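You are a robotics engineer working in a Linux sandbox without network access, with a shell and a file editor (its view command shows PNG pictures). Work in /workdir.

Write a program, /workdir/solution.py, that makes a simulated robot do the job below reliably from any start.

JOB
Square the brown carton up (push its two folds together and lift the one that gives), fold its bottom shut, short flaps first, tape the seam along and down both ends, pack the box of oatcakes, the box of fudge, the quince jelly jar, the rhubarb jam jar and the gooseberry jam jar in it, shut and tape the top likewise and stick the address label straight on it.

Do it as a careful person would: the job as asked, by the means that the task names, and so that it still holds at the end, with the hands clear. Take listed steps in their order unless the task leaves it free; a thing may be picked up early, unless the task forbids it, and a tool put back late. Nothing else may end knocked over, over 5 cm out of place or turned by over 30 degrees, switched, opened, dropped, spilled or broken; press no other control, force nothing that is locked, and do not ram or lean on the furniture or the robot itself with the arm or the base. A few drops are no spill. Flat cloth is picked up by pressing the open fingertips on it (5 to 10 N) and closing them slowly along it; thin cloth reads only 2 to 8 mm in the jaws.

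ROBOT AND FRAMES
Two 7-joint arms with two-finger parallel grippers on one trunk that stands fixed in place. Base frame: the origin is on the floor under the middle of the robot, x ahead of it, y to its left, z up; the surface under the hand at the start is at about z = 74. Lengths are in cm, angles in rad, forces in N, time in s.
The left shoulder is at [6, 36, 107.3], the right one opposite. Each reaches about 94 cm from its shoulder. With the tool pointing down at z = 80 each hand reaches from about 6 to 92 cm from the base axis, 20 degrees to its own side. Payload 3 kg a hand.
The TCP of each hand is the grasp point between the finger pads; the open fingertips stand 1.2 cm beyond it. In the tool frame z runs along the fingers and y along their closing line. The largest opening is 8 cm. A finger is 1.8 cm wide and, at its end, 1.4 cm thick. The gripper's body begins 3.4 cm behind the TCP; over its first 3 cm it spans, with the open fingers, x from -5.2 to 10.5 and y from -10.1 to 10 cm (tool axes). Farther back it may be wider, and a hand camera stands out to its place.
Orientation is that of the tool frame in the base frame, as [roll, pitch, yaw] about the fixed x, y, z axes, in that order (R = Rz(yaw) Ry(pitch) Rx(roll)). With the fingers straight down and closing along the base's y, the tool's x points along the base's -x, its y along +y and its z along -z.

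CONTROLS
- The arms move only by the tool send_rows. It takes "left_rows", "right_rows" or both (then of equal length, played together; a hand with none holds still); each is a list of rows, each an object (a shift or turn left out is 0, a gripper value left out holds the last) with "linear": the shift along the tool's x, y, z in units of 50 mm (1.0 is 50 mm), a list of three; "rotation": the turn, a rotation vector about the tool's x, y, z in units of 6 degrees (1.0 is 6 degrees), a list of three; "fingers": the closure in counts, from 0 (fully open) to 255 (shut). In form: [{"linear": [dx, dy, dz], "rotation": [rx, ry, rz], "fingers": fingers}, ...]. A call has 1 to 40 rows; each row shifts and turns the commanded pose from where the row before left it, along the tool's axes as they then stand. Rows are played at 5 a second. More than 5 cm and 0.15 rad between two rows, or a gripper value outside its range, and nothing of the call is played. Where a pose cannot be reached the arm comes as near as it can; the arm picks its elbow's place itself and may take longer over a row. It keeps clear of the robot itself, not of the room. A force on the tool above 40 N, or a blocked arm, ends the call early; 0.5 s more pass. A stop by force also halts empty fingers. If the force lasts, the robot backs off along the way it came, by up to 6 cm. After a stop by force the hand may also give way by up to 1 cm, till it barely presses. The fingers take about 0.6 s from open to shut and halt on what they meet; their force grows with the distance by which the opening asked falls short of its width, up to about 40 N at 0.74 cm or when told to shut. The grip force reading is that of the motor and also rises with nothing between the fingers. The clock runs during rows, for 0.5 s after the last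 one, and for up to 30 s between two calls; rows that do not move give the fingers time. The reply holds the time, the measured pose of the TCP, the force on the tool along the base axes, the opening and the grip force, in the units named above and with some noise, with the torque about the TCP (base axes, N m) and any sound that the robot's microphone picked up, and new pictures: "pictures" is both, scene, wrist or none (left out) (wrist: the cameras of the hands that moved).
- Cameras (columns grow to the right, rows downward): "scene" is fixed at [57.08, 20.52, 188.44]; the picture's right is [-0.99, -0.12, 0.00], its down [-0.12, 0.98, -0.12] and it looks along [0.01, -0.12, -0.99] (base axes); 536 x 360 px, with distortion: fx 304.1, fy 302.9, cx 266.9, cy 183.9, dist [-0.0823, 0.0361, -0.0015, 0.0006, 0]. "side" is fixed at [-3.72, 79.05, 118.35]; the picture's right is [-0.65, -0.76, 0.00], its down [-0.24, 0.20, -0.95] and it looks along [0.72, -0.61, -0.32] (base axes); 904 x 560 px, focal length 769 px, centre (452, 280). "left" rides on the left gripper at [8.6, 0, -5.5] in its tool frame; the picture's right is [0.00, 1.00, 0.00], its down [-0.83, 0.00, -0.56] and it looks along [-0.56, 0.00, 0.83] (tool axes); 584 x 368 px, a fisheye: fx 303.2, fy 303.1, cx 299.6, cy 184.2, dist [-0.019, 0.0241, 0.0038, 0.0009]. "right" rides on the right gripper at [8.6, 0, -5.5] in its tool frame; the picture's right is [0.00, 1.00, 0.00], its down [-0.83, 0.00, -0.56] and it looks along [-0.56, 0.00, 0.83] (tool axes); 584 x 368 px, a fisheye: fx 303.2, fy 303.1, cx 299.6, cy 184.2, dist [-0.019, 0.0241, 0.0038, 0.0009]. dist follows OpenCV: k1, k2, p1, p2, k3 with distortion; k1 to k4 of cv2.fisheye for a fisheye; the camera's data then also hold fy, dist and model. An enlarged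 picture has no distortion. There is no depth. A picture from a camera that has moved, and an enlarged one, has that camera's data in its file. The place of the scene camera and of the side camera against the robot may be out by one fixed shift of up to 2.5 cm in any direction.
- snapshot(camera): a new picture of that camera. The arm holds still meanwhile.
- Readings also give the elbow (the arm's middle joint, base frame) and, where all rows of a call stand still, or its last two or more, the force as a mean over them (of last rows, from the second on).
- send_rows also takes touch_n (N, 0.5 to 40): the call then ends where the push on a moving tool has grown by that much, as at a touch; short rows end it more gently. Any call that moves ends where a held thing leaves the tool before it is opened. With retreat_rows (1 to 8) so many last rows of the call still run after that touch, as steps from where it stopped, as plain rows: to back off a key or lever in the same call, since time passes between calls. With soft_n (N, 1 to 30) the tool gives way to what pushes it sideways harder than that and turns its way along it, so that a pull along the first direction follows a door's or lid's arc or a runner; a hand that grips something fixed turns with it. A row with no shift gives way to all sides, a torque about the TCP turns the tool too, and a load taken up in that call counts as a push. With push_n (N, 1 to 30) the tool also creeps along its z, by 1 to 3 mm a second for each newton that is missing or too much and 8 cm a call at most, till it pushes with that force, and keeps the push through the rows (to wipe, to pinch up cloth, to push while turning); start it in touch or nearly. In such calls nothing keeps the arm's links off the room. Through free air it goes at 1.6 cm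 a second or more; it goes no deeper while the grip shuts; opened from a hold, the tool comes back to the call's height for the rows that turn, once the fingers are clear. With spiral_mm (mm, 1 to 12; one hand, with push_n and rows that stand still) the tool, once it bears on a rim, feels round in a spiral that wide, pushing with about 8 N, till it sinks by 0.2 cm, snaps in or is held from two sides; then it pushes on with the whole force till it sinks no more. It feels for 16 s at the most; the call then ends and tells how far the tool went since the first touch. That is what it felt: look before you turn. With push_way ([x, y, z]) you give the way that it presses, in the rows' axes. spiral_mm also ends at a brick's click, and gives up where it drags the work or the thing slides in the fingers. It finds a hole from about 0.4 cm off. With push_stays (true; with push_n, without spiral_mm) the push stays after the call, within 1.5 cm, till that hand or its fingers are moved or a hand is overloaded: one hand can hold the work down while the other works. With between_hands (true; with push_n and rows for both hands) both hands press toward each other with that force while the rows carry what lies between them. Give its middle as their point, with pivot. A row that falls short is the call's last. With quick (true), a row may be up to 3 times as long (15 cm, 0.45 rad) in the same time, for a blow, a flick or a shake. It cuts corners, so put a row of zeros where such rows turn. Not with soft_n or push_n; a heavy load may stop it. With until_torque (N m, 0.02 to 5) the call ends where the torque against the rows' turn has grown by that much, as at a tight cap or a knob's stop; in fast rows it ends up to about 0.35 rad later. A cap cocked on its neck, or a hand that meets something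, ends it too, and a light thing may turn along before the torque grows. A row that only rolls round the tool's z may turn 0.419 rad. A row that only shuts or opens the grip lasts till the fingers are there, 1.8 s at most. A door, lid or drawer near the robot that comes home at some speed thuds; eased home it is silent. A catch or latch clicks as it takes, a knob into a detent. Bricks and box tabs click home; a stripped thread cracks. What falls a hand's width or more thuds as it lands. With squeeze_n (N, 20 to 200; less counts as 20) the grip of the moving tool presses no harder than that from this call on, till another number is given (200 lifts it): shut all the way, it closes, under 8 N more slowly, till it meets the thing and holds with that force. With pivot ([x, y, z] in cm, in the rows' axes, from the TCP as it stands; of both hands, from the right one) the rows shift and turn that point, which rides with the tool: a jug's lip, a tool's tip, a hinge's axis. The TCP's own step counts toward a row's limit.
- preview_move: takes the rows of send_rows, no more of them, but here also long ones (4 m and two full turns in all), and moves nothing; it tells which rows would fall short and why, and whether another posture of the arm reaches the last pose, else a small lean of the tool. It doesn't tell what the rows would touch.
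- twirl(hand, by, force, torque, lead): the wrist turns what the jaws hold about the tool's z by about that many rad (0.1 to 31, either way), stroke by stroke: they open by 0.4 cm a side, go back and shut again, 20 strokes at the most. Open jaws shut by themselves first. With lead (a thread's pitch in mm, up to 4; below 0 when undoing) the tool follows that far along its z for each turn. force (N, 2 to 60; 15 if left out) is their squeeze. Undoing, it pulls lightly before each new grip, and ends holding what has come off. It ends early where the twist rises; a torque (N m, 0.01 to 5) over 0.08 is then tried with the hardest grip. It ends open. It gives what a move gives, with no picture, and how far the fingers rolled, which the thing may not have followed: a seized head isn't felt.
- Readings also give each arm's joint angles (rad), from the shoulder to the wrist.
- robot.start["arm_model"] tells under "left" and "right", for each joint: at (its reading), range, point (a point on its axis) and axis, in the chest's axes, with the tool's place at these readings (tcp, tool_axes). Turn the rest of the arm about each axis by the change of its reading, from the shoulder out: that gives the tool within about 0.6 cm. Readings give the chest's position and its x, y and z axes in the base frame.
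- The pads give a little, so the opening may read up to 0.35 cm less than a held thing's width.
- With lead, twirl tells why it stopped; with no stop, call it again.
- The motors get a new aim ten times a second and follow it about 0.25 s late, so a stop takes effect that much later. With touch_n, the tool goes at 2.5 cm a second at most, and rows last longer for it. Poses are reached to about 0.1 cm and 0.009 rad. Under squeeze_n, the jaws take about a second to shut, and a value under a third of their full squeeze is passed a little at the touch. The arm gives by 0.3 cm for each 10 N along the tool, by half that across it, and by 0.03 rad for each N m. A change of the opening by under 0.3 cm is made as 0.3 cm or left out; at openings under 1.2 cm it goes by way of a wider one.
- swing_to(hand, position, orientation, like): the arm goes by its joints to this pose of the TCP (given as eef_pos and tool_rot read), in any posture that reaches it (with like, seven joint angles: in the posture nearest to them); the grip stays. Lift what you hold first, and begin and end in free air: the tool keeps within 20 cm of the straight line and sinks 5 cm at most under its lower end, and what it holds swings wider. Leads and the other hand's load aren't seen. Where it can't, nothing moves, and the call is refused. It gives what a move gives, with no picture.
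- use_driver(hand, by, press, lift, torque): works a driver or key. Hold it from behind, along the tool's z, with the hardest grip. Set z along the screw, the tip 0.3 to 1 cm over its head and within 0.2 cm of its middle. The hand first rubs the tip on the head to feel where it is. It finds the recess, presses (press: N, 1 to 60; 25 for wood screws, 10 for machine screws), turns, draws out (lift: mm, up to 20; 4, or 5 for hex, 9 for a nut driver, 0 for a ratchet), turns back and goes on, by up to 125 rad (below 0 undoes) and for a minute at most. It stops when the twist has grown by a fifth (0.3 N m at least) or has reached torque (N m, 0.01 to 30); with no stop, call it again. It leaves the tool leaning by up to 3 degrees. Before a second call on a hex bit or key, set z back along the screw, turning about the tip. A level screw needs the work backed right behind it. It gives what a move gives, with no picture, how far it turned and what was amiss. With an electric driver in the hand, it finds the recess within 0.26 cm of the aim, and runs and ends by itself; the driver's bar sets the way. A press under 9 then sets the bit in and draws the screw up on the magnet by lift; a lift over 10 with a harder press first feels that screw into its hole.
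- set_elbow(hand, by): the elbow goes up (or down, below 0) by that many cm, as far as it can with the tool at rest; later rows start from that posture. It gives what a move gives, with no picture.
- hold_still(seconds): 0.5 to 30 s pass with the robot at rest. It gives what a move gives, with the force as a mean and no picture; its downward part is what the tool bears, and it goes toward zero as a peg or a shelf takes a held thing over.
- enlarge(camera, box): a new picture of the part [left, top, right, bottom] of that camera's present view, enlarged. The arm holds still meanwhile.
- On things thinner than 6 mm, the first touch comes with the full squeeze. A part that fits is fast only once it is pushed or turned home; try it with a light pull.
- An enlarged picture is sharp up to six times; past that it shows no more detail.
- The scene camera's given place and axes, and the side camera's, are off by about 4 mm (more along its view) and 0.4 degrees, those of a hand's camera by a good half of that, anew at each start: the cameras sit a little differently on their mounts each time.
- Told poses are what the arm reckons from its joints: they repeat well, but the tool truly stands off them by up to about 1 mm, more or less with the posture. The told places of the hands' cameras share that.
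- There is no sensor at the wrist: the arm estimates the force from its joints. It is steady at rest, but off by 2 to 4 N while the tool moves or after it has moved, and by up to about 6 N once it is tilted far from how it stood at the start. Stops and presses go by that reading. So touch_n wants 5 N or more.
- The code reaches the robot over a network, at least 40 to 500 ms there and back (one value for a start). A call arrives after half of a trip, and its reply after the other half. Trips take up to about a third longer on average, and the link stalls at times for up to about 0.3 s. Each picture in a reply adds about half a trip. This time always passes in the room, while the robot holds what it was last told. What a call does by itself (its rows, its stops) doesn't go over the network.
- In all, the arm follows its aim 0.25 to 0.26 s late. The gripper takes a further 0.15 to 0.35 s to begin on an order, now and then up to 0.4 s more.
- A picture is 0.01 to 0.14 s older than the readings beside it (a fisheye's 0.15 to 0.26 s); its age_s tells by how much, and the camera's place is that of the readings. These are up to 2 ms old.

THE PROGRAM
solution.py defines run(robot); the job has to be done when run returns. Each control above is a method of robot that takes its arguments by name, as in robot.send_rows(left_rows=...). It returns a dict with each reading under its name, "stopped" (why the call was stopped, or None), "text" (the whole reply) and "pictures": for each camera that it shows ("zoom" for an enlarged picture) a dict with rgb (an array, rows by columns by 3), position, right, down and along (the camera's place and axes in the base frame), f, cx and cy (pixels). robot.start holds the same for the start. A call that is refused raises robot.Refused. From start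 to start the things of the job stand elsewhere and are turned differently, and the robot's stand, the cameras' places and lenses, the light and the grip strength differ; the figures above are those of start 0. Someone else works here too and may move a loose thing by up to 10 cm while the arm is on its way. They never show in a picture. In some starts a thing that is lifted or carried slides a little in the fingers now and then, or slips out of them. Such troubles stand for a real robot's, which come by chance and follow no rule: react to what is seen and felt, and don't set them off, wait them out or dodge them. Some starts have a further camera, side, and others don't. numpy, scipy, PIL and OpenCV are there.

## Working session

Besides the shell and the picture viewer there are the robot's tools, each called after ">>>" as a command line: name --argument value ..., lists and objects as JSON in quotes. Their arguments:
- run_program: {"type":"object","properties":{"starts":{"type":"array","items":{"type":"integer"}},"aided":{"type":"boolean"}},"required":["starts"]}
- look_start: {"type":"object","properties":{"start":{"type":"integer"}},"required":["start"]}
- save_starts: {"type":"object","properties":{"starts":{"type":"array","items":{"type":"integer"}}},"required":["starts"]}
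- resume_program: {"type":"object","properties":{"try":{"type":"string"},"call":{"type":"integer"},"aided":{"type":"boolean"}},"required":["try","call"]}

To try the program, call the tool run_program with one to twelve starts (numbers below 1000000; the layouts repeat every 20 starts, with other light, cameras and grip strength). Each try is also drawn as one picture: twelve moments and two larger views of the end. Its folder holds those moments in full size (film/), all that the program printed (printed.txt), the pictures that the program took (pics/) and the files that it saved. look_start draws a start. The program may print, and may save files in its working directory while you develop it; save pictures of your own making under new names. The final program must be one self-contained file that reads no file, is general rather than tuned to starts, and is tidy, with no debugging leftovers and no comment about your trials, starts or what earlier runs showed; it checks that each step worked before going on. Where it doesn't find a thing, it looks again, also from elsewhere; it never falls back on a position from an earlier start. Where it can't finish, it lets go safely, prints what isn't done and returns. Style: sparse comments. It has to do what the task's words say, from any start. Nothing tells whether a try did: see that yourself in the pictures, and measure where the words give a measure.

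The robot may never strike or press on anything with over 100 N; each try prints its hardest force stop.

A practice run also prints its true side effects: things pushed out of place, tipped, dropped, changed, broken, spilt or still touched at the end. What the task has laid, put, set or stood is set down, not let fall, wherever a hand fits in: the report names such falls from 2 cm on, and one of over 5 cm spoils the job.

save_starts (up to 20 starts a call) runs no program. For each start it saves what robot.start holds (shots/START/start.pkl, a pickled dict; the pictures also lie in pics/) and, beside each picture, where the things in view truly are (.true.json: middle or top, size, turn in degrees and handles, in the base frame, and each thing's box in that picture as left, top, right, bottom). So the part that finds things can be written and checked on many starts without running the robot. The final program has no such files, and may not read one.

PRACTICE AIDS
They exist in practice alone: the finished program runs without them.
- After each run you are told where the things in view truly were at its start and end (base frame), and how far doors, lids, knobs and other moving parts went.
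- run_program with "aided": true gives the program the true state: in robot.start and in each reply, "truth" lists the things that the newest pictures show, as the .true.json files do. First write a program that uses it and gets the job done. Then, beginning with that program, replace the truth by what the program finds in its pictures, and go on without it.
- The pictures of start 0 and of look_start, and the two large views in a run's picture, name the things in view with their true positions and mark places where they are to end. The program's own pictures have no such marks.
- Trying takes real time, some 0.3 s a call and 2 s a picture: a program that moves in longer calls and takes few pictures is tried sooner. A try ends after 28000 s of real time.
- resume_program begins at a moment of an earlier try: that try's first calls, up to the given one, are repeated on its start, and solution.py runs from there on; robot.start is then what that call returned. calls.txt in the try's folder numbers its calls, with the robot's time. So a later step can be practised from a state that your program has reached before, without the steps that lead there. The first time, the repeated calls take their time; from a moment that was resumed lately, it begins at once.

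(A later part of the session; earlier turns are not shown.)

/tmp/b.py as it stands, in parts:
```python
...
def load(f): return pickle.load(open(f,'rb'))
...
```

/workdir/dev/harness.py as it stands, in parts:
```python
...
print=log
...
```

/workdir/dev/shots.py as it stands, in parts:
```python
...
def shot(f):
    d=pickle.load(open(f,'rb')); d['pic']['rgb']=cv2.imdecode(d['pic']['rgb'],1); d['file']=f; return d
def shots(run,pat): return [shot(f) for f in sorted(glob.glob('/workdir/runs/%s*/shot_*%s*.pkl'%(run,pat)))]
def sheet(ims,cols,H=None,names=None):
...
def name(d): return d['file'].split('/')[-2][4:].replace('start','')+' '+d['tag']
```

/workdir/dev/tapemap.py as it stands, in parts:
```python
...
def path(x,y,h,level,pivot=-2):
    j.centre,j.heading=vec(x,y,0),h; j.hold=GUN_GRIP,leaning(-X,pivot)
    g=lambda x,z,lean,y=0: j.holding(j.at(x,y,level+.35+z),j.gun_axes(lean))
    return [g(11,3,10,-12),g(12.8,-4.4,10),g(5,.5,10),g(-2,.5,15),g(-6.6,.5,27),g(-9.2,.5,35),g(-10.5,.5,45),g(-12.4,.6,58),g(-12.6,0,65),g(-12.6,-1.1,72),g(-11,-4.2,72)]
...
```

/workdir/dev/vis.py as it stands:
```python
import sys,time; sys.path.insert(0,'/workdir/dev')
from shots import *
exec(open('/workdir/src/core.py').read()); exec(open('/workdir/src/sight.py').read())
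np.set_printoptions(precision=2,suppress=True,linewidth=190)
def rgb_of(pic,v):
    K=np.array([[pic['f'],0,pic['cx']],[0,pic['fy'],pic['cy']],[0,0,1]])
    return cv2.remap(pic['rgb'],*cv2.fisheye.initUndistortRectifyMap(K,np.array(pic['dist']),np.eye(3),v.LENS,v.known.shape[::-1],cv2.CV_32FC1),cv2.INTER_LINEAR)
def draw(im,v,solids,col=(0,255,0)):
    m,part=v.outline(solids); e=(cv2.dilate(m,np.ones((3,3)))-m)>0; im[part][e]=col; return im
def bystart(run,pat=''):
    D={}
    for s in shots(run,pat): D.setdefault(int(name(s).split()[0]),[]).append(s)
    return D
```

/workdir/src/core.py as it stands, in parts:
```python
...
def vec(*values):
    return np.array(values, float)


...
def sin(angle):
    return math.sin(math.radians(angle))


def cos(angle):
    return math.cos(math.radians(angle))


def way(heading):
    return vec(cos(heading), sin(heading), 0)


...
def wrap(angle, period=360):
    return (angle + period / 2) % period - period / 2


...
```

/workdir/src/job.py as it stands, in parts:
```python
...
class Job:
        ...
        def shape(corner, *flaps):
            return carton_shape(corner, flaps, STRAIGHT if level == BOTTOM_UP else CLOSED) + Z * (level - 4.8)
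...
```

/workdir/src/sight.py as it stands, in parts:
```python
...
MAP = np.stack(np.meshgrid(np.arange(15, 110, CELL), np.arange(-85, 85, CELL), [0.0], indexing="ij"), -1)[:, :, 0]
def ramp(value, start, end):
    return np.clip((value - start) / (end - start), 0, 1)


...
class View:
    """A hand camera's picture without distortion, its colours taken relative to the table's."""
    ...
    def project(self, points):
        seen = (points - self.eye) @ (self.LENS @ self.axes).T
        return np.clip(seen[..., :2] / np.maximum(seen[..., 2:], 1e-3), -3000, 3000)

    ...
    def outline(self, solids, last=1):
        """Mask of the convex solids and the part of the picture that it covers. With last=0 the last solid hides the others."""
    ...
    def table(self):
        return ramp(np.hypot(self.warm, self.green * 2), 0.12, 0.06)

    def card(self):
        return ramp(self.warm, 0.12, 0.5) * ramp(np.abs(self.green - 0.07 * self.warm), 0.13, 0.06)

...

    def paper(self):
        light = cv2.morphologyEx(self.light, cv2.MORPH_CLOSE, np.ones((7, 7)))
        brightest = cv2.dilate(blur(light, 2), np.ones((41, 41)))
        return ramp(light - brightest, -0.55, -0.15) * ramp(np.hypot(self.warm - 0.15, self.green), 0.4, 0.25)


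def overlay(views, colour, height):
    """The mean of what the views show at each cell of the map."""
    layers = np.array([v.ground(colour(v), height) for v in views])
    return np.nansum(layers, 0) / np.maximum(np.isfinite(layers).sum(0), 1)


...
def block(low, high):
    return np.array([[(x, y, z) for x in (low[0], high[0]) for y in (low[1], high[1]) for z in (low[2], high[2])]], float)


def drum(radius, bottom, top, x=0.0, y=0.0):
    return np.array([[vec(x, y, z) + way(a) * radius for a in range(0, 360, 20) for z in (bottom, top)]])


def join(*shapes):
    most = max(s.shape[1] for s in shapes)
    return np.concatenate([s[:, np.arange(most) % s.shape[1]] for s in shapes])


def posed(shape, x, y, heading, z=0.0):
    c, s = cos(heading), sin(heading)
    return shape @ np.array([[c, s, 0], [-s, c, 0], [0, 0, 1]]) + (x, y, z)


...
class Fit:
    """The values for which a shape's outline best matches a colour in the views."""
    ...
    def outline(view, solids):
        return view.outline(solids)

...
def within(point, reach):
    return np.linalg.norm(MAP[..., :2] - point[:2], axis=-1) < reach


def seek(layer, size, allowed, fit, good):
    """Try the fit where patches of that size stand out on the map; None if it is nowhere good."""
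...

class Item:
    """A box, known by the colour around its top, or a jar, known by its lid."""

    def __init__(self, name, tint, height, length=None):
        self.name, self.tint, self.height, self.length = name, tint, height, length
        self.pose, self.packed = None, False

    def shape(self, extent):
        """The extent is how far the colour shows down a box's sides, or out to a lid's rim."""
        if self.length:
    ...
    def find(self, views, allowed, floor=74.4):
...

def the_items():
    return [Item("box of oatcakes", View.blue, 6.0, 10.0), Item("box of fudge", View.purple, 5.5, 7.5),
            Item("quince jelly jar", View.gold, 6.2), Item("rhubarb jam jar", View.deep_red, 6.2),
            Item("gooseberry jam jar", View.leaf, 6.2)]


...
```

```bash
cd /workdir && ls dev; cat dev/build.py; cat dev/harness.py 2>/dev/null | head -120
```

```text
__pycache__
brief.sh
build.py
drops.py
f.sh
folds.py
gunvis.py
harness.py
hold.py
job_ctx3.py
job_ctx5.py
kin.py
lib.py
lib_t.py
log.sh
mont.py
offline.py
plan.py
plans.py
reach.py
shots.py
smoke.py
stand.py
tape.sh
tapemap.py
truths.py
vis.py
whole.py
import sys,os
# usage: build.py [tail]   -> solution.py
parts=[open('/workdir/src/%s.py'%n).read().rstrip()+'\n' for n in ('core','sight','job') if os.path.exists('/workdir/src/%s.py'%n)]
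s='\n\n'.join(parts)
if len(sys.argv)>1: s+='\n\n'+open('/workdir/dev/harness.py').read()+'\n'+open(sys.argv[1]).read()
open('/workdir/solution.py','w').write(s)
compile(s,'solution.py','exec')
import re,sys,os,pickle,traceback,time
np.set_printoptions(precision=2,suppress=True,linewidth=170)
LOG=open('log.txt','w',buffering=1)
def log(*a): LOG.write(' '.join(map(str,a))+'\n')
START=int(os.getcwd().split('start')[-1].split('_')[0]) if 'start' in os.getcwd() else 0
MODELS=pickle.load(open('/workdir/shots/%d/start.pkl'%(START%20),'rb'))['arm_model']
TRUTH={}; NOW={}; VERBOSE=[True]
def _truth(r):
    if r.get('truth'):
        NOW.clear(); NOW.update({t['name']:t for t in r['truth']}); TRUTH.update(NOW)
def words(r): return [l[:150] for l in r.get('text','').split('\n') if l and not l.startswith(('left_','right_','chest','time_s','truth','stops so','right joints','left joints'))]
def tstr():
    c=NOW.get('brown carton',{})
    return '%s %s/%s '%(c.get('centre'),c.get('yaw'),c.get('tilt'))+' '.join('%s=%.0f'%(''.join(w[0] for w in n.split()[2:4]).replace('bw','Bw'),t['now']) for n,t in sorted(NOW.items()) if 'now' in t)
_note=Arms.note; LAST={}; NCALL=[0]
def note(self,r):
    old=self.state; _note(self,r); _truth(r); NCALL[0]+=1
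    f=[x for x in traceback.extract_stack()[:-1] if x.name not in ('move','go','grip','swing','try_swing','note','<lambda>','both')][-1]
    s='#%d %s:%d t=%.0f'%(CALLS[0],f.name,f.lineno,r['time_s'])
    for h in SIDE:
        if np.abs(vec(*r[h+'_eef_pos'])-old[h+"_eef_pos"]).max()>.15 or abs(r[h+'_width']-old[h+'_width'])>.1:
            q=vec(*r[h+'_joint angles']); ch=self.chains[h]; m=np.minimum(q-ch.low,ch.high-q)
            s+=' %s%s F%s w%.2f'%(h[0].upper(),np.round(r[h+'_eef_pos'],1),np.round(r[h+'_ft_force']).astype(int),r[h+'_width'])+(' j%d:%.2f'%(m.argmin()+1,m.min()) if m.min()<.12 else '')+(' q3=%.1f'%q[2] if abs(q[2])>1 else '')
    t=re.sub(r" (bb|fb|lb|rb)=90| Bw=93| [lr]w=87| ..=-?[01]\b","",tstr()) if NOW else ""
    if t!=LAST.get('t'): s+=' | '+t; LAST['t']=t
    s=re.sub(r" (bb|fb|lb|rb)=90| Bw=93| [lr]w=87","",s)
    if VERBOSE[0] or words(r): log(s,*words(r))
    return r
Arms.note=note
def zoom(robot,c,p,size):
    import json
    cam=json.load(open('/workdir/shots/%d/pics/000_%s.json'%(START%20,c))); H,W=cv2.imread('/workdir/shots/%d/pics/000_%s.png'%(START%20,c)).shape[:2]
    d=vec(*p)-cam['position']; z=d@cam['along']; u=cam['cx']+cam['f']*(d@cam['right'])/z; v=cam['cy']+cam['f']*(d@cam['down'])/z; r=cam['f']*size/z/2
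    _truth(robot.enlarge(camera=c,box=[int(b) for b in (max(0,u-r*W/H),max(0,v-r),min(W,u+r*W/H),min(H,v+r))]))
print=log
def run(robot):
    robot=Proxy(robot)
    _truth(robot.start)
    try: trial(robot)
    except Exception as e:
        log('FAILED',repr(e)[:200],[(x.name,x.lineno) for x in traceback.extract_tb(e.__traceback__)][2:])
        if JOB[0]: _let(JOB[0])
def cam_pose(target,dist,along,up):
    a=unit(along); Rt=frame(a,up)@frame(vec(-0.56,0,0.83),X).T
    return target-a*dist-Rt@vec(8.6,0,-5.5),Rt,None
SHOTS=[]
def keep(tag,cam,r,**extra):
    _truth(r); pic=dict(r['pictures'][cam if cam in r['pictures'] else 'zoom']); pic['rgb']=cv2.imencode('.png',pic['rgb'])[1]
    pickle.dump(dict(tag=tag,cam=cam,pic=pic,now=dict(NOW),all=dict(TRUTH),**extra),open('shot_%03d_%s_%s.pkl'%(len(SHOTS),tag,cam),'wb')); SHOTS.append(tag)

CALLS=[0]; JOB=[None]
class Proxy:
    def __init__(self,robot): self._r=robot; self.start=dict(robot.start,arm_model=MODELS)
    def __getattr__(self,name):
        a=getattr(self._r,name)
        if name in ('start','Refused') or not callable(a): return a
        def call(**k):
            try: r=a(**k)
            except self._r.Refused as e:
                CALLS[0]+=1; log('#%d REFUSED'%CALLS[0],name,str(e)[:120]); raise
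            CALLS[0]+=1
            if name=='snapshot':
                j=JOB[0]; f=[x.name for x in traceback.extract_stack()[:-1] if x.name not in ('look','<lambda>','<listcomp>','see','see_logged','see_flaps')][-1]
                keep('%04d_%s'%(CALLS[0],f),k['camera'],r,centre=j.centre,heading=j.heading,corner=j.corner,mount=dict(j.mount),cast=dict(j.cast),pose={h:j.arms.pose(h) for h in SIDE})
            return r
        return call
def true_carton(job):
    t=NOW.get('brown carton')
    return t and (t['centre'],t['yaw'],t['tilt'])
_see=Job.see
def see_logged(self,*a,**k):
    before=(*self.centre[:2],self.heading); t0=time.process_time(); del FITS[:]
    try: r=_see(self,*a,**k)
    finally: txt=' '.join('[%.0f %.3f %.2f]'%(f.merit,f.bare,f.around) for f in FITS)
    log('SEE',vec(*before),'->',vec(*self.centre[:2],self.heading),r[0],np.round(r[1]),txt,'cpu %.1f'%(time.process_time()-t0),'| true',tstr() if NOW else '')
    return r
Job.see=see_logged
_let=Job.let_go
def let_logged(self):
    e=sys.exc_info()[1]; log('RETRY',repr(e)[:130],[(x.name,x.lineno) for x in traceback.extract_tb(e.__traceback__) if x.name not in('go','move','<lambda>','persist')] if e else '',' '.join('[%.0f %.3f %.2f]'%(f.merit,f.bare,f.around) for f in FITS[-6:])); _let(self)
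Job.let_go=let_logged
_hold=Job.see_hold
def hold_logged(self):
    r=_hold(self); t=NOW.get('red tape gun'); x=''
    if t:
        p,R=self.arms.pose('right'); c=R.T@(vec(*t['centre'])-p); h=R.T@(vec(*t['handles'][0])-p)
        x='true pivot %.1f centre %s'%(math.degrees(math.atan2(c[2]-h[2],h[0]-c[0])),c)
    log('HOLD',r,self.hold[0]-GUN_GRIP,'pivot %.1f'%math.degrees(math.asin(self.hold[1][0,2])),x,'grip',self.arms.state['right_grasp_force']); return r
Job.see_hold=hold_logged
FITS=[]; _measure=Fit.measure
def measure(self): _measure(self); FITS.append(self); del FITS[:-8]
Fit.measure=measure
TRAIL=[]; STEP=[0]; _rows=Arms.rows
def rows_logged(self,*a):
    rows,trail=_rows(self,*a); j=JOB[0]
    f=[x.name for x in traceback.extract_stack()[:-1] if x.name not in ('move','go','grip','swing','<lambda>','both')][-1]
    if j: TRAIL.append((STEP[0],f,j.centre,j.heading,trail))
    return rows,trail
Arms.rows=rows_logged
def items_now(): return {k.split()[-1 if 'box' in k else 0][:4]:(*v['centre'],v['yaw'],v['tilt']) for k,v in NOW.items() if 'box of' in k or ' jar' in k}
_put=Job.put_in
def put_logged(self,item,*a):
    _put(self,item,*a)
    if TRUTH:
        _truth(self.arms.robot._r.snapshot(camera='scene')); CALLS[0]+=1
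        log('PUT',item.name,{k:(*np.round(rot(Z,-self.heading)@(vec(*v[:3])-self.centre),1).tolist(),round(wrap(v[3]-self.heading,90)),v[4]) for k,v in items_now().items() if abs(v[1]-self.centre[1])<12})
Job.put_in=put_logged
def save_state(job,tag):
    pickle.dump(TRAIL,open('trail.pkl','wb'))
    d={k:v for k,v in job.__dict__.items() if k not in ('arms','items','put_back')}
    d['items']=[{k:v for k,v in i.__dict__.items() if k!='tint'} for i in job.items]; d['aim']=job.arms.aim
    pickle.dump(d,open('state_%04d_%s.pkl'%(CALLS[0],tag),'wb'))
def load_state(job,run,call):
    import glob
    d=pickle.load(open(glob.glob('/workdir/runs/%s*/state_%04d_*.pkl'%(run,call))[0],'rb'))
    for i,v in zip(job.items,d.pop('items')): i.__dict__.update(v)
    job.arms.aim=d.pop('aim'); job.__dict__.update(d); CALLS[0]=call
def whole(robot,first=0,last=99,resume=None):
    job=JOB[0]=Job(robot)
    if resume: load_state(job,*resume)
```

```bash
cd /workdir && cat dev/shots.py; cat > /tmp/v.py <<'E'
import sys; sys.path.insert(0,'/workdir/dev')
from vis import *
ims=[]
for st in (101,112):
    for n in (32,33,34):
        f=glob.glob('/workdir/runs/080_start%d/shot_*'%st); f.sort()
        s=pickle.load(open(f[n-35],'rb')); s['pic']['rgb']=cv2.imdecode(s['pic']['rgb'],1)
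        ims.append(s['pic']['rgb'])
cv2.imwrite('/tmp/m.png',np.vstack([np.hstack(ims[:3]),np.hstack(ims[3:])])[...,::-1])
print({k:(v['centre'],v.get('yaw'),v.get('tilt')) for k,v in s['now'].items() if 'jar' in k or 'tray' in k}); print(s['now']['quince jelly jar'])
E
python3 /tmp/v.py
```

```text
import pickle,glob,cv2,numpy as np,os
def shot(f):
    d=pickle.load(open(f,'rb')); d['pic']['rgb']=cv2.imdecode(d['pic']['rgb'],1); d['file']=f; return d
def shots(run,pat): return [shot(f) for f in sorted(glob.glob('/workdir/runs/%s*/shot_*%s*.pkl'%(run,pat)))]
def sheet(ims,cols,H=None,names=None):
    if os.path.exists('/tmp/m.png'): os.remove('/tmp/m.png')
    out=[]
    for k,i in enumerate(ims):
        if i.ndim==2: i=cv2.cvtColor(np.clip(i,0,255).astype(np.uint8),cv2.COLOR_GRAY2RGB)
        i=cv2.cvtColor(np.ascontiguousarray(i),cv2.COLOR_RGB2BGR)
        if H: i=cv2.resize(i,(int(i.shape[1]*H/i.shape[0]),H),interpolation=cv2.INTER_AREA)
        if names: cv2.putText(i,str(names[k]),(4,14),0,0.5,(0,255,255),1)
        out.append(i)
    rows=[np.hstack(out[k:k+cols]) for k in range(0,len(out),cols)]; W=max(r.shape[1] for r in rows)
    cv2.imwrite('/tmp/m.png',np.vstack([np.pad(r,((0,0),(0,W-r.shape[1]),(0,0))) for r in rows]))
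def name(d): return d['file'].split('/')[-2][4:].replace('start','')+' '+d['tag']
{'quince jelly jar': ([45.5, 49.8, 76.8], -95.0, 97), 'rhubarb jam jar': ([42.0, 42.8, 76.8], -104.0, 90), 'gooseberry jam jar': ([57.3, 42.6, 76.8], 127.0, 97), 'preserves tray': ([51.4, 44.5, 74.5], -119.0, 0)}
{'name': 'quince jelly jar', 'centre': [45.5, 49.8, 76.8], 'size': [4.8, 4.8, 6.2], 'yaw': -95.0, 'tilt': 97, 'foot_top_z': [73.1, 80.5]}
```

View /tmp/m.png

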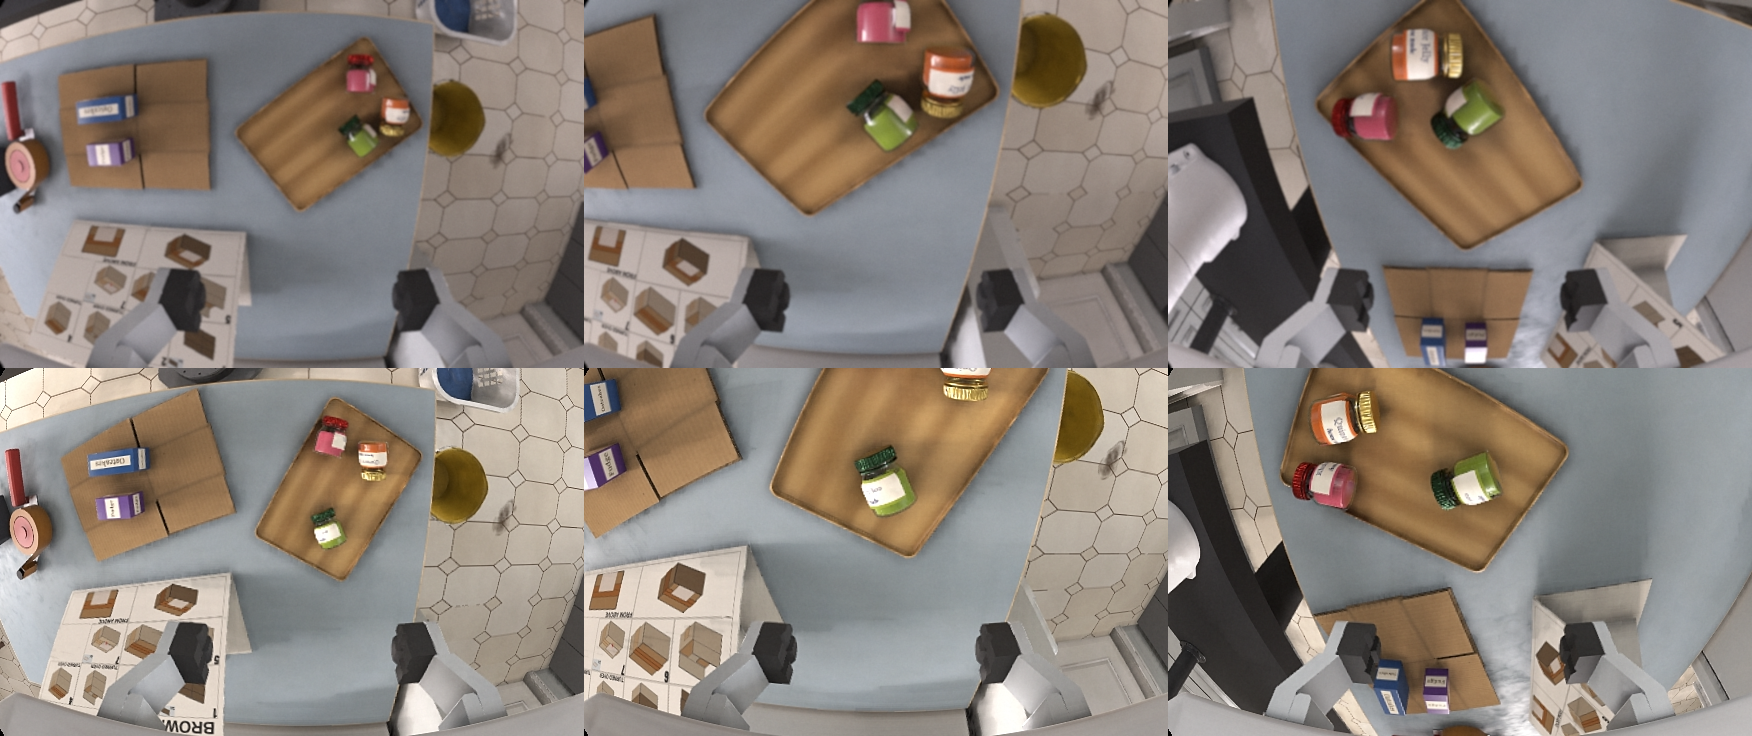

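```bash
cd /workdir && cat > /tmp/v.py <<'E'
import sys; sys.path.insert(0,'/workdir/dev')
from vis import *
ims=[]
for st in (101,106,112,117):
    f=sorted(glob.glob('/workdir/runs/080_start%d/shot_*'%st)); s=shot(f[-1]); v=View(s['pic'],s['cast']['left'],True)
    c=v.project(vec(*s['now']['preserves tray']['centre'])).astype(int); 
    sl=(slice(0,260),slice(250,560))
    im=rgb_of(s['pic'],v)
    warm=v.warm
    ims+=[im[sl],(warm*140)[sl],(128+400*(v.green-0.1*warm))[sl],(v.card()*255)[sl],(v.table()*255)[sl]]
    t=vec(*s['now']['preserves tray']['centre']); m=v.outline(posed(block((-7,-11,0),(7,11,0)),t[0],t[1],s['now']['preserves tray']['yaw'],74.4)); 
    print(st,np.percentile(v.warm[m[1]][m[0]>0],[20,50,80]),np.percentile(v.green[m[1]][m[0]>0],[20,50,80]))
sheet(ims,5)
E
python3 /tmp/v.py
```

```text
101 [0.63 0.7  0.74] [0.01 0.05 0.07]
106 [0.36 0.69 0.74] [-0.    0.06  0.07]
112 [0.69 0.73 0.78] [0.05 0.07 0.09]
117 [0.66 0.69 0.72] [0.05 0.06 0.08]
```

View /tmp/m.png

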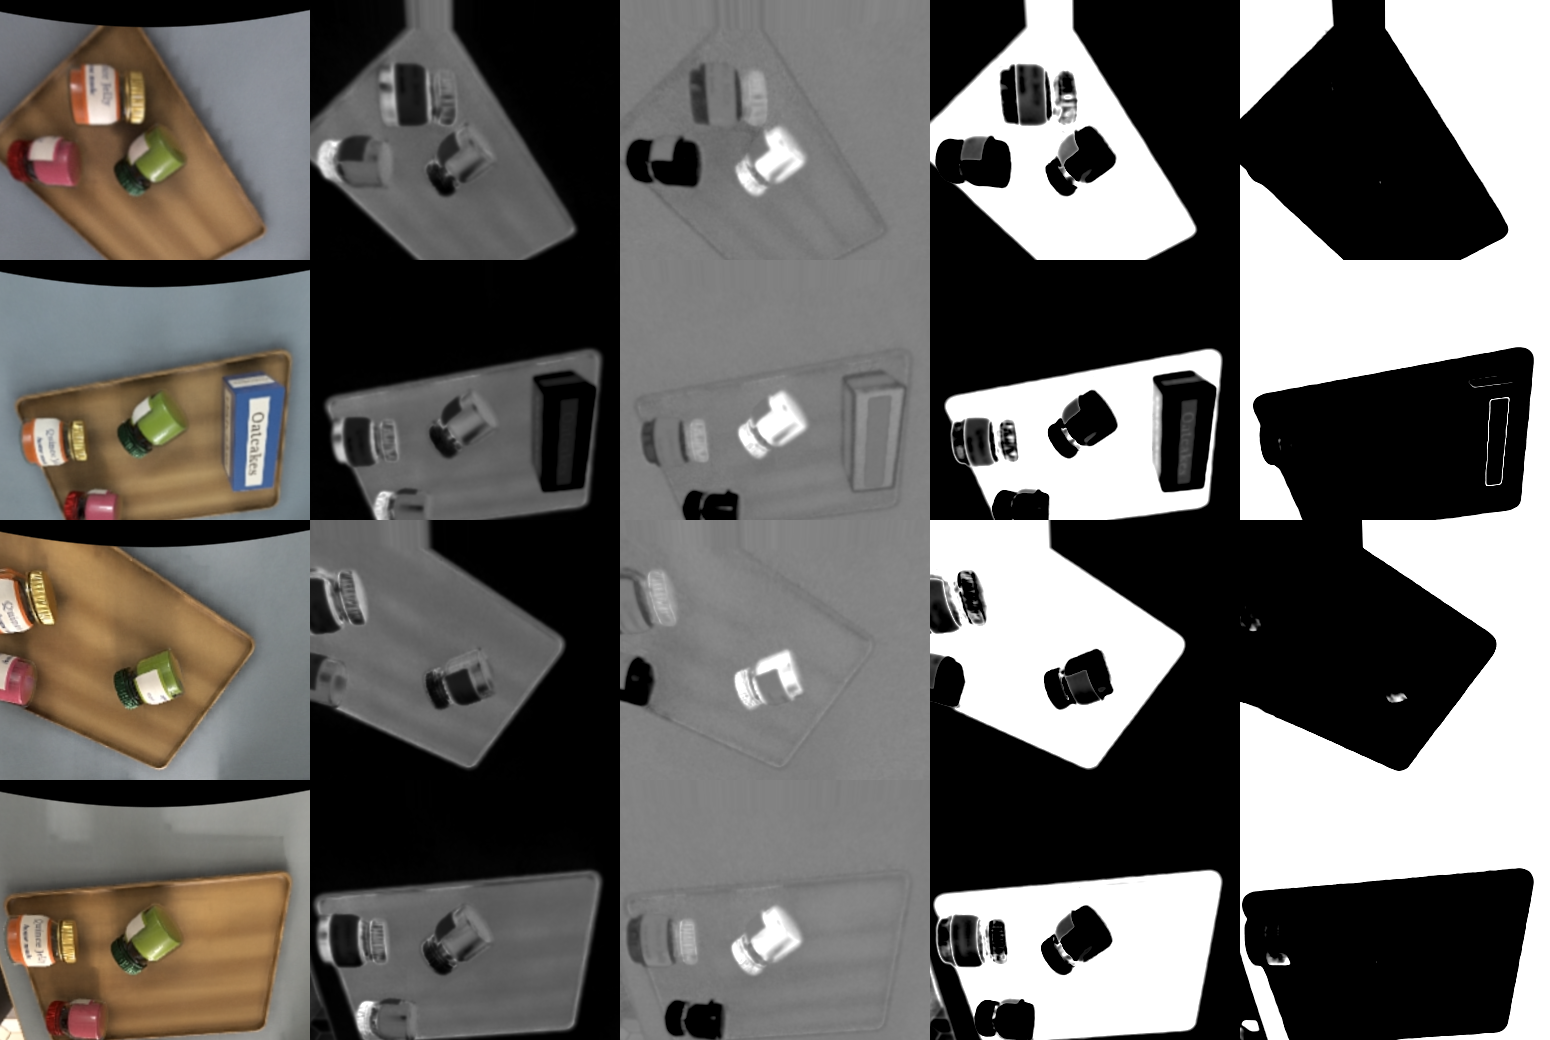

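```bash
cd /workdir && python3 - <<'E'
p='src/sight.py'; s=open(p).read()
s=s.replace('''    def paper(self):
''','''    def ware(self):
        off_brown = ramp(np.hypot(self.warm - 0.7, 3.5 * (self.green - 0.06)), 0.2, 0.35)
        return cv2.morphologyEx((off_brown * (1 - self.table())).astype(np.float32), cv2.MORPH_OPEN, np.ones((3, 3)))

    def paper(self):
''')
s=s.replace('''

def the_items():''','''
    def find_lying(self, views, allowed):
        """A jar on its side, heading from its foot to its lid."""
        def fit(x, y):
            fits = []
            for side in (0, 90, 180, 270):
                guesses = [(x - d * cos(a), y - d * sin(a), a) for a in range(side, side + 90, 15) for d in (-1, 1, 2.5)]
                fits.append(Fit(views, View.ware, lambda *pose: posed(LYING_JAR, *pose, 76.7), guesses, (0.7, 0.7, 10), (8, 4, 2)))
            return max(fits, key=lambda found: found.merit)
        return seek(overlay(views, self.colour, 77.5), 2.5, allowed, fit, lambda f: f.inside > 0.75 and f.around < 0.35)


def the_items():''')
s=s.replace('''class Item:
''','''LYING_JAR = join(drum(2.35, -3.1, 1.2), drum(2.05, 2.0, 3.1)) @ np.array([-Z, Y, X])


class Item:
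''')
open(p,'w').write(s)
E
cat > /tmp/v.py <<'E'
import sys; sys.path.insert(0,'/workdir/dev')
from vis import *
ims=[]
for s in shots('080','lookout')+shots('080','close'):
    v=View(s['pic'],s['cast']['left'],True); im=rgb_of(s['pic'],v); out=name(s)
    for it in the_items()[2:]:
        t=s['all'][it.name]; al=(MAP[...,1]>15)&(MAP[...,0]<85)&(MAP[...,1]<60)&(MAP[...,0]>30)
        t0=time.time(); f=it.find_lying([v],al); u=it.find([v],al)
        out+=' | %s%s'%(it.name[0],'L' if t['tilt']>45 else 'U')
        if f: out+=' l%s%4.0f %.2f %.2f m%.0f'%(np.round(f.values[:2]-t['centre'][:2],1),wrap(f.values[2]-t['yaw']),f.inside,f.around,f.merit)
        if u: out+=' u%s'%np.round(u.values[:2]-t['centre'][:2],1)
    print(out,'%.1f'%(time.time()-t0))
E
python3 /tmp/v.py
```

```text
101 0108_lookout | qL l[ 0.  -0.4]  75 0.92 0.08 m53 | rU l[-0.  -1.2]  50 0.81 0.02 m41 u[ 0.1 -0.6] | gU l[0.7 0.3]-171 0.77 0.01 m37 u[ 0.1 -0.7] 0.4
101 0128_lookout | qL l[-0.1 -0.2]  76 0.94 0.09 m54 | rL l[-0.2 -0.2] -99 0.99 0.03 m65 | gU l[-0.9  0.5] -78 0.80 0.02 m37 u[-0.  -0.3] 0.3
101 0148_lookout | qL l[-0.1 -0.2]  72 0.95 0.14 m59 | rL l[-0.3 -0.3] -99 0.99 0.04 m65 | gL l[-0.1 -0.6] -95 0.90 0.05 m46 0.4
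106 0114_lookout | qL l[0.3 0.1]  86 0.97 0.08 m55 | rU l[ 0.6 -0.7]-175 0.78 0.03 m42 u[0.4 0.2] | gU l[ 0.2 -1. ] -27 0.79 0.00 m40 u[0.2 0.2] 0.3
106 0134_lookout | qL l[0.1 0.1]  88 0.93 0.08 m53 | rL l[0.1 0.2] -91 0.96 0.01 m68 | gU l[ 0.  -0.9] -25 0.79 0.00 m39 u[0.2 0.1] 0.3
106 0154_lookout | qL l[0.4 0.2]  91 0.96 0.11 m53 | rL l[0.2 0.3] -91 0.96 0.01 m64 | gL l[0.6 0.4] -95 0.92 0.03 m48 0.3
112 0108_lookout | qL l[ 0.1 -0.3] 102 0.89 0.14 m46 | rU l[-1.3 -0.1] -52 0.76 0.14 m38 u[-0.2 -0. ] | gU l[ 0.5 -0.7]  63 0.84 0.01 m37 u[-0.5 -0.2] 0.3
112 0131_lookout | qL l[-0.4 -0.3] 100 0.76 0.00 m54 | rL l[-0.3 -0.1] -90 0.99 0.05 m67 | gU l[ 0.4 -0.9]  59 0.81 0.00 m38 u[-0.4 -0.3] 0.3
112 0151_lookout | qL l[-0.  -0.1] 104 0.90 0.00 m53 | rL l[-0.3 -0. ] -89 0.98 0.05 m71 | gL l[-0.   0.1]  76 0.82 0.00 m47 0.3
117 0108_lookout | qL l[-0.1 -0.4]  92 0.91 0.03 m71 | rU u[ 0.  -0.5] | gU l[-0.9 -0.1]-121 0.79 0.02 m41 u[ 0.  -0.5] 0.2
117 0128_lookout | qL l[-0.  -0.5]  89 0.87 0.04 m65 | rL l[-0.1 -0.7] -89 0.97 0.05 m81 | gU l[-0.8 -0.1]-122 0.79 0.01 m42 u[ 0.1 -0.5] 0.3
117 0148_lookout | qL l[-0.1 -0.4]  92 0.87 0.03 m69 | rL l[-0.1 -0.6] -91 0.97 0.03 m75 | gL l[-0.1 -0.6] -97 0.97 0.01 m57 0.3
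101 0110_close | qL l[0.4 0. ]  77 0.95 0.03 m76 | rU l[-0.3  0.3] -90 0.81 0.00 m53 u[ 0.  -0.1] | gU l[ 0.2 -0.2] 120 0.83 0.03 m64 u[-0.  -0.1] 0.3
101 0112_close | qL l[-0.1 -0.2]  86 0.89 0.04 m77 | rU l[-0.7 -1.1]-141 0.95 0.01 m75 u[-0.1  0. ] | gU l[-0.1 -0.3]-110 0.89 0.00 m62 u[-0.2 -0.1] 0.3
101 0130_close | qL l[ 0.4 -0. ] -95 0.89 0.02 m67 | rL l[ 0.3 -0.2] -98 0.93 0.00 m72 | gU l[ 1.  -0.1] -37 0.92 0.02 m62 u[ 0.  -0.2] 0.2
101 0132_close | qL l[-0. -0.]  79 0.94 0.00 m82 | rL l[-0.5 -0.1]-103 0.94 0.07 m81 | gU l[-0.1 -0.1] -80 0.85 0.00 m63 u[-0.1 -0.1] 0.3
101 0150_close | qL l[ 0.2 -0.1]  77 0.95 0.07 m89 | rL | gL l[ 0.3 -0. ] -98 0.91 0.03 m71 0.3
101 0152_close | qL l[ 0.2 -0.1]  81 0.86 0.05 m78 | rL l[-0.5 -0.2]-104 0.98 0.03 m87 | gL l[-0.3 -0.2] -98 0.94 0.01 m79 0.3
106 0116_close | qL | rU l[0.4 0. ]-133 0.89 0.03 m71 u[0.1 0.3] | gU l[1.5 0.2]  84 0.94 0.23 m50 u[0.1 0.1] 0.3
106 0118_close | qL l[ 0.1 -0.6]  96 0.95 0.07 m89 | rU l[-0.1 -1. ]-177 0.95 0.02 m77 u[-0.1 -0. ] | gU l[ 0.7 -1.3]-140 0.80 0.00 m51 u[-0.2 -0.4] 0.3
106 0136_close | qL l[0.5 0.1]  85 0.95 0.07 m84 | rL l[0.7 0. ] -91 0.90 0.00 m77 | gU l[0.3 0.1] -67 0.88 0.10 m64 u[ 0.1 -0. ] 0.3
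106 0138_close | qL l[-0.3 -0.7]  93 0.86 0.10 m93 | rL l[-0.5 -0.6] -94 0.90 0.10 m71 | gU l[-0.3  0.3] 179 0.95 0.20 m43 u[-0.1 -0.6] 0.3
106 0156_close | qL | rL l[0.9 0.1] -91 0.89 0.15 m91 | gL l[0.7 0.4] -96 0.88 0.02 m72 0.3
106 0158_close | qL l[ 0.4 -0.4]  92 0.80 0.02 m69 | rL l[-0.1 -0.3] -93 0.98 0.08 m68 | gL l[-0.2 -0.5] -95 0.92 0.00 m77 0.4
112 0110_close | qL l[ 7.2 -0.7] -84 0.87 0.13 m65 | rU l[-0.7  0.3] -90 0.78 0.06 m55 u[-0.3  0.1] | gU l[ 0.9 -0. ] 117 0.88 0.05 m57 u[-0.5 -0. ] 0.3
112 0112_close | qL l[-0.1 -0. ] 107 0.82 0.17 m64 | rU l[-0.   0.2]-162 0.92 0.15 m74 u[0.1 0.5] | gU l[ 0.4 -0.8]  66 0.85 0.00 m51 u[-0.2  0.1] 0.3
112 0133_close | qL l[ 7.4 -1.1] -69 0.94 0.13 m64 | rL l[-0.  0.] -88 0.92 0.06 m78 | gU l[-0.2  0. ] -44 0.94 0.13 m62 u[-0.5 -0.1] 0.3
112 0135_close | qL l[ 0.3 -0.1] 101 0.83 0.00 m74 | rL l[-0.3  0.1] -90 0.93 0.07 m70 | gU l[ 1.  -0.4] 103 0.79 0.00 m55 u[-0.2 -0.1] 0.3
112 0153_close | qL l[ 0.  -0.3] 100 0.80 0.13 m46 | rL | gL l[0.2 0.1]  74 0.80 0.00 m64 0.3
112 0155_close | qL l[ 0.8 -0.1] 102 0.79 0.00 m78 | rL l[0.3 0.2] -88 0.94 0.03 m88 | gL l[-0.  0.]  73 0.92 0.00 m80 0.3
117 0110_close | qL | rU l[ 0.1 -0.7]-132 0.90 0.04 m73 u[-0.1 -0.3] | gU l[ 0.2 -0.5] -97 0.91 0.00 m70 u[-0.1 -0.4] 0.3
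117 0112_close | qL l[-0.3 -0.2]  89 0.92 0.05 m96 | rU l[-0.4 -1.2]-178 0.99 0.03 m77 u[-0.5  0.2] | gU l[ 0.2 -1. ]-141 0.84 0.00 m56 u[-0.3 -0.1] 0.3
117 0130_close | qL l[ 0.3 -0.4]  82 0.93 0.08 m89 | rL l[ 0.4 -0.6] -91 0.91 0.00 m76 | gU l[ 0.3 -0.4] -69 0.91 0.01 m71 u[ 0.  -0.4] 0.2
117 0132_close | qL l[-0.4 -0.4]  88 0.79 0.07 m73 | rL l[-0.  -0.3] -92 0.88 0.10 m83 | gU l[-0.8 -0.3]  73 0.79 0.05 m44 u[-0.3 -0.2] 0.3
117 0150_close | qL | rL l[ 0.6 -0.6] -93 0.87 0.18 m91 | gL l[-0.2 -0.6] -96 0.86 0.00 m74 0.3
117 0152_close | qL l[-0.1 -0.2]  92 0.80 0.04 m60 | rL l[-0.6 -0.3] -96 0.99 0.08 m72 | gL l[-0.5 -0.2] -97 0.94 0.00 m82 0.3
```

```bash
cd /workdir && cat > /tmp/v.py <<'E'
import sys; sys.path.insert(0,'/workdir/dev')
from vis import *
ims=[]
for s in shots('080','lookout')+shots('080','close'):
    v=View(s['pic'],s['cast']['left'],True); im=rgb_of(s['pic'],v)
    for it in the_items()[2:]:
        t=s['all'][it.name]
        if t['tilt']<45: continue
        f=it.find_lying([v],within(vec(*t['centre']),5))
        if not f: continue
        i=draw(im.copy(),v,f.shape(*f.values),(0,255,255)); c=v.project(vec(*t['centre'])).astype(int)
        cv2.circle(i,tuple(int(k) for k in v.project(vec(*f.values[:2],76.7)+way(f.values[2])*4)),3,(0,0,255),-1)
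        i=np.pad(i,((60,60),(60,60),(0,0)))[c[1]+10:c[1]+110,c[0]+10:c[0]+110]
        if i.shape[:2]==(100,100): ims.append(i)
sheet(ims,14)
E
python3 /tmp/v.py
```

```text
(no output)
```

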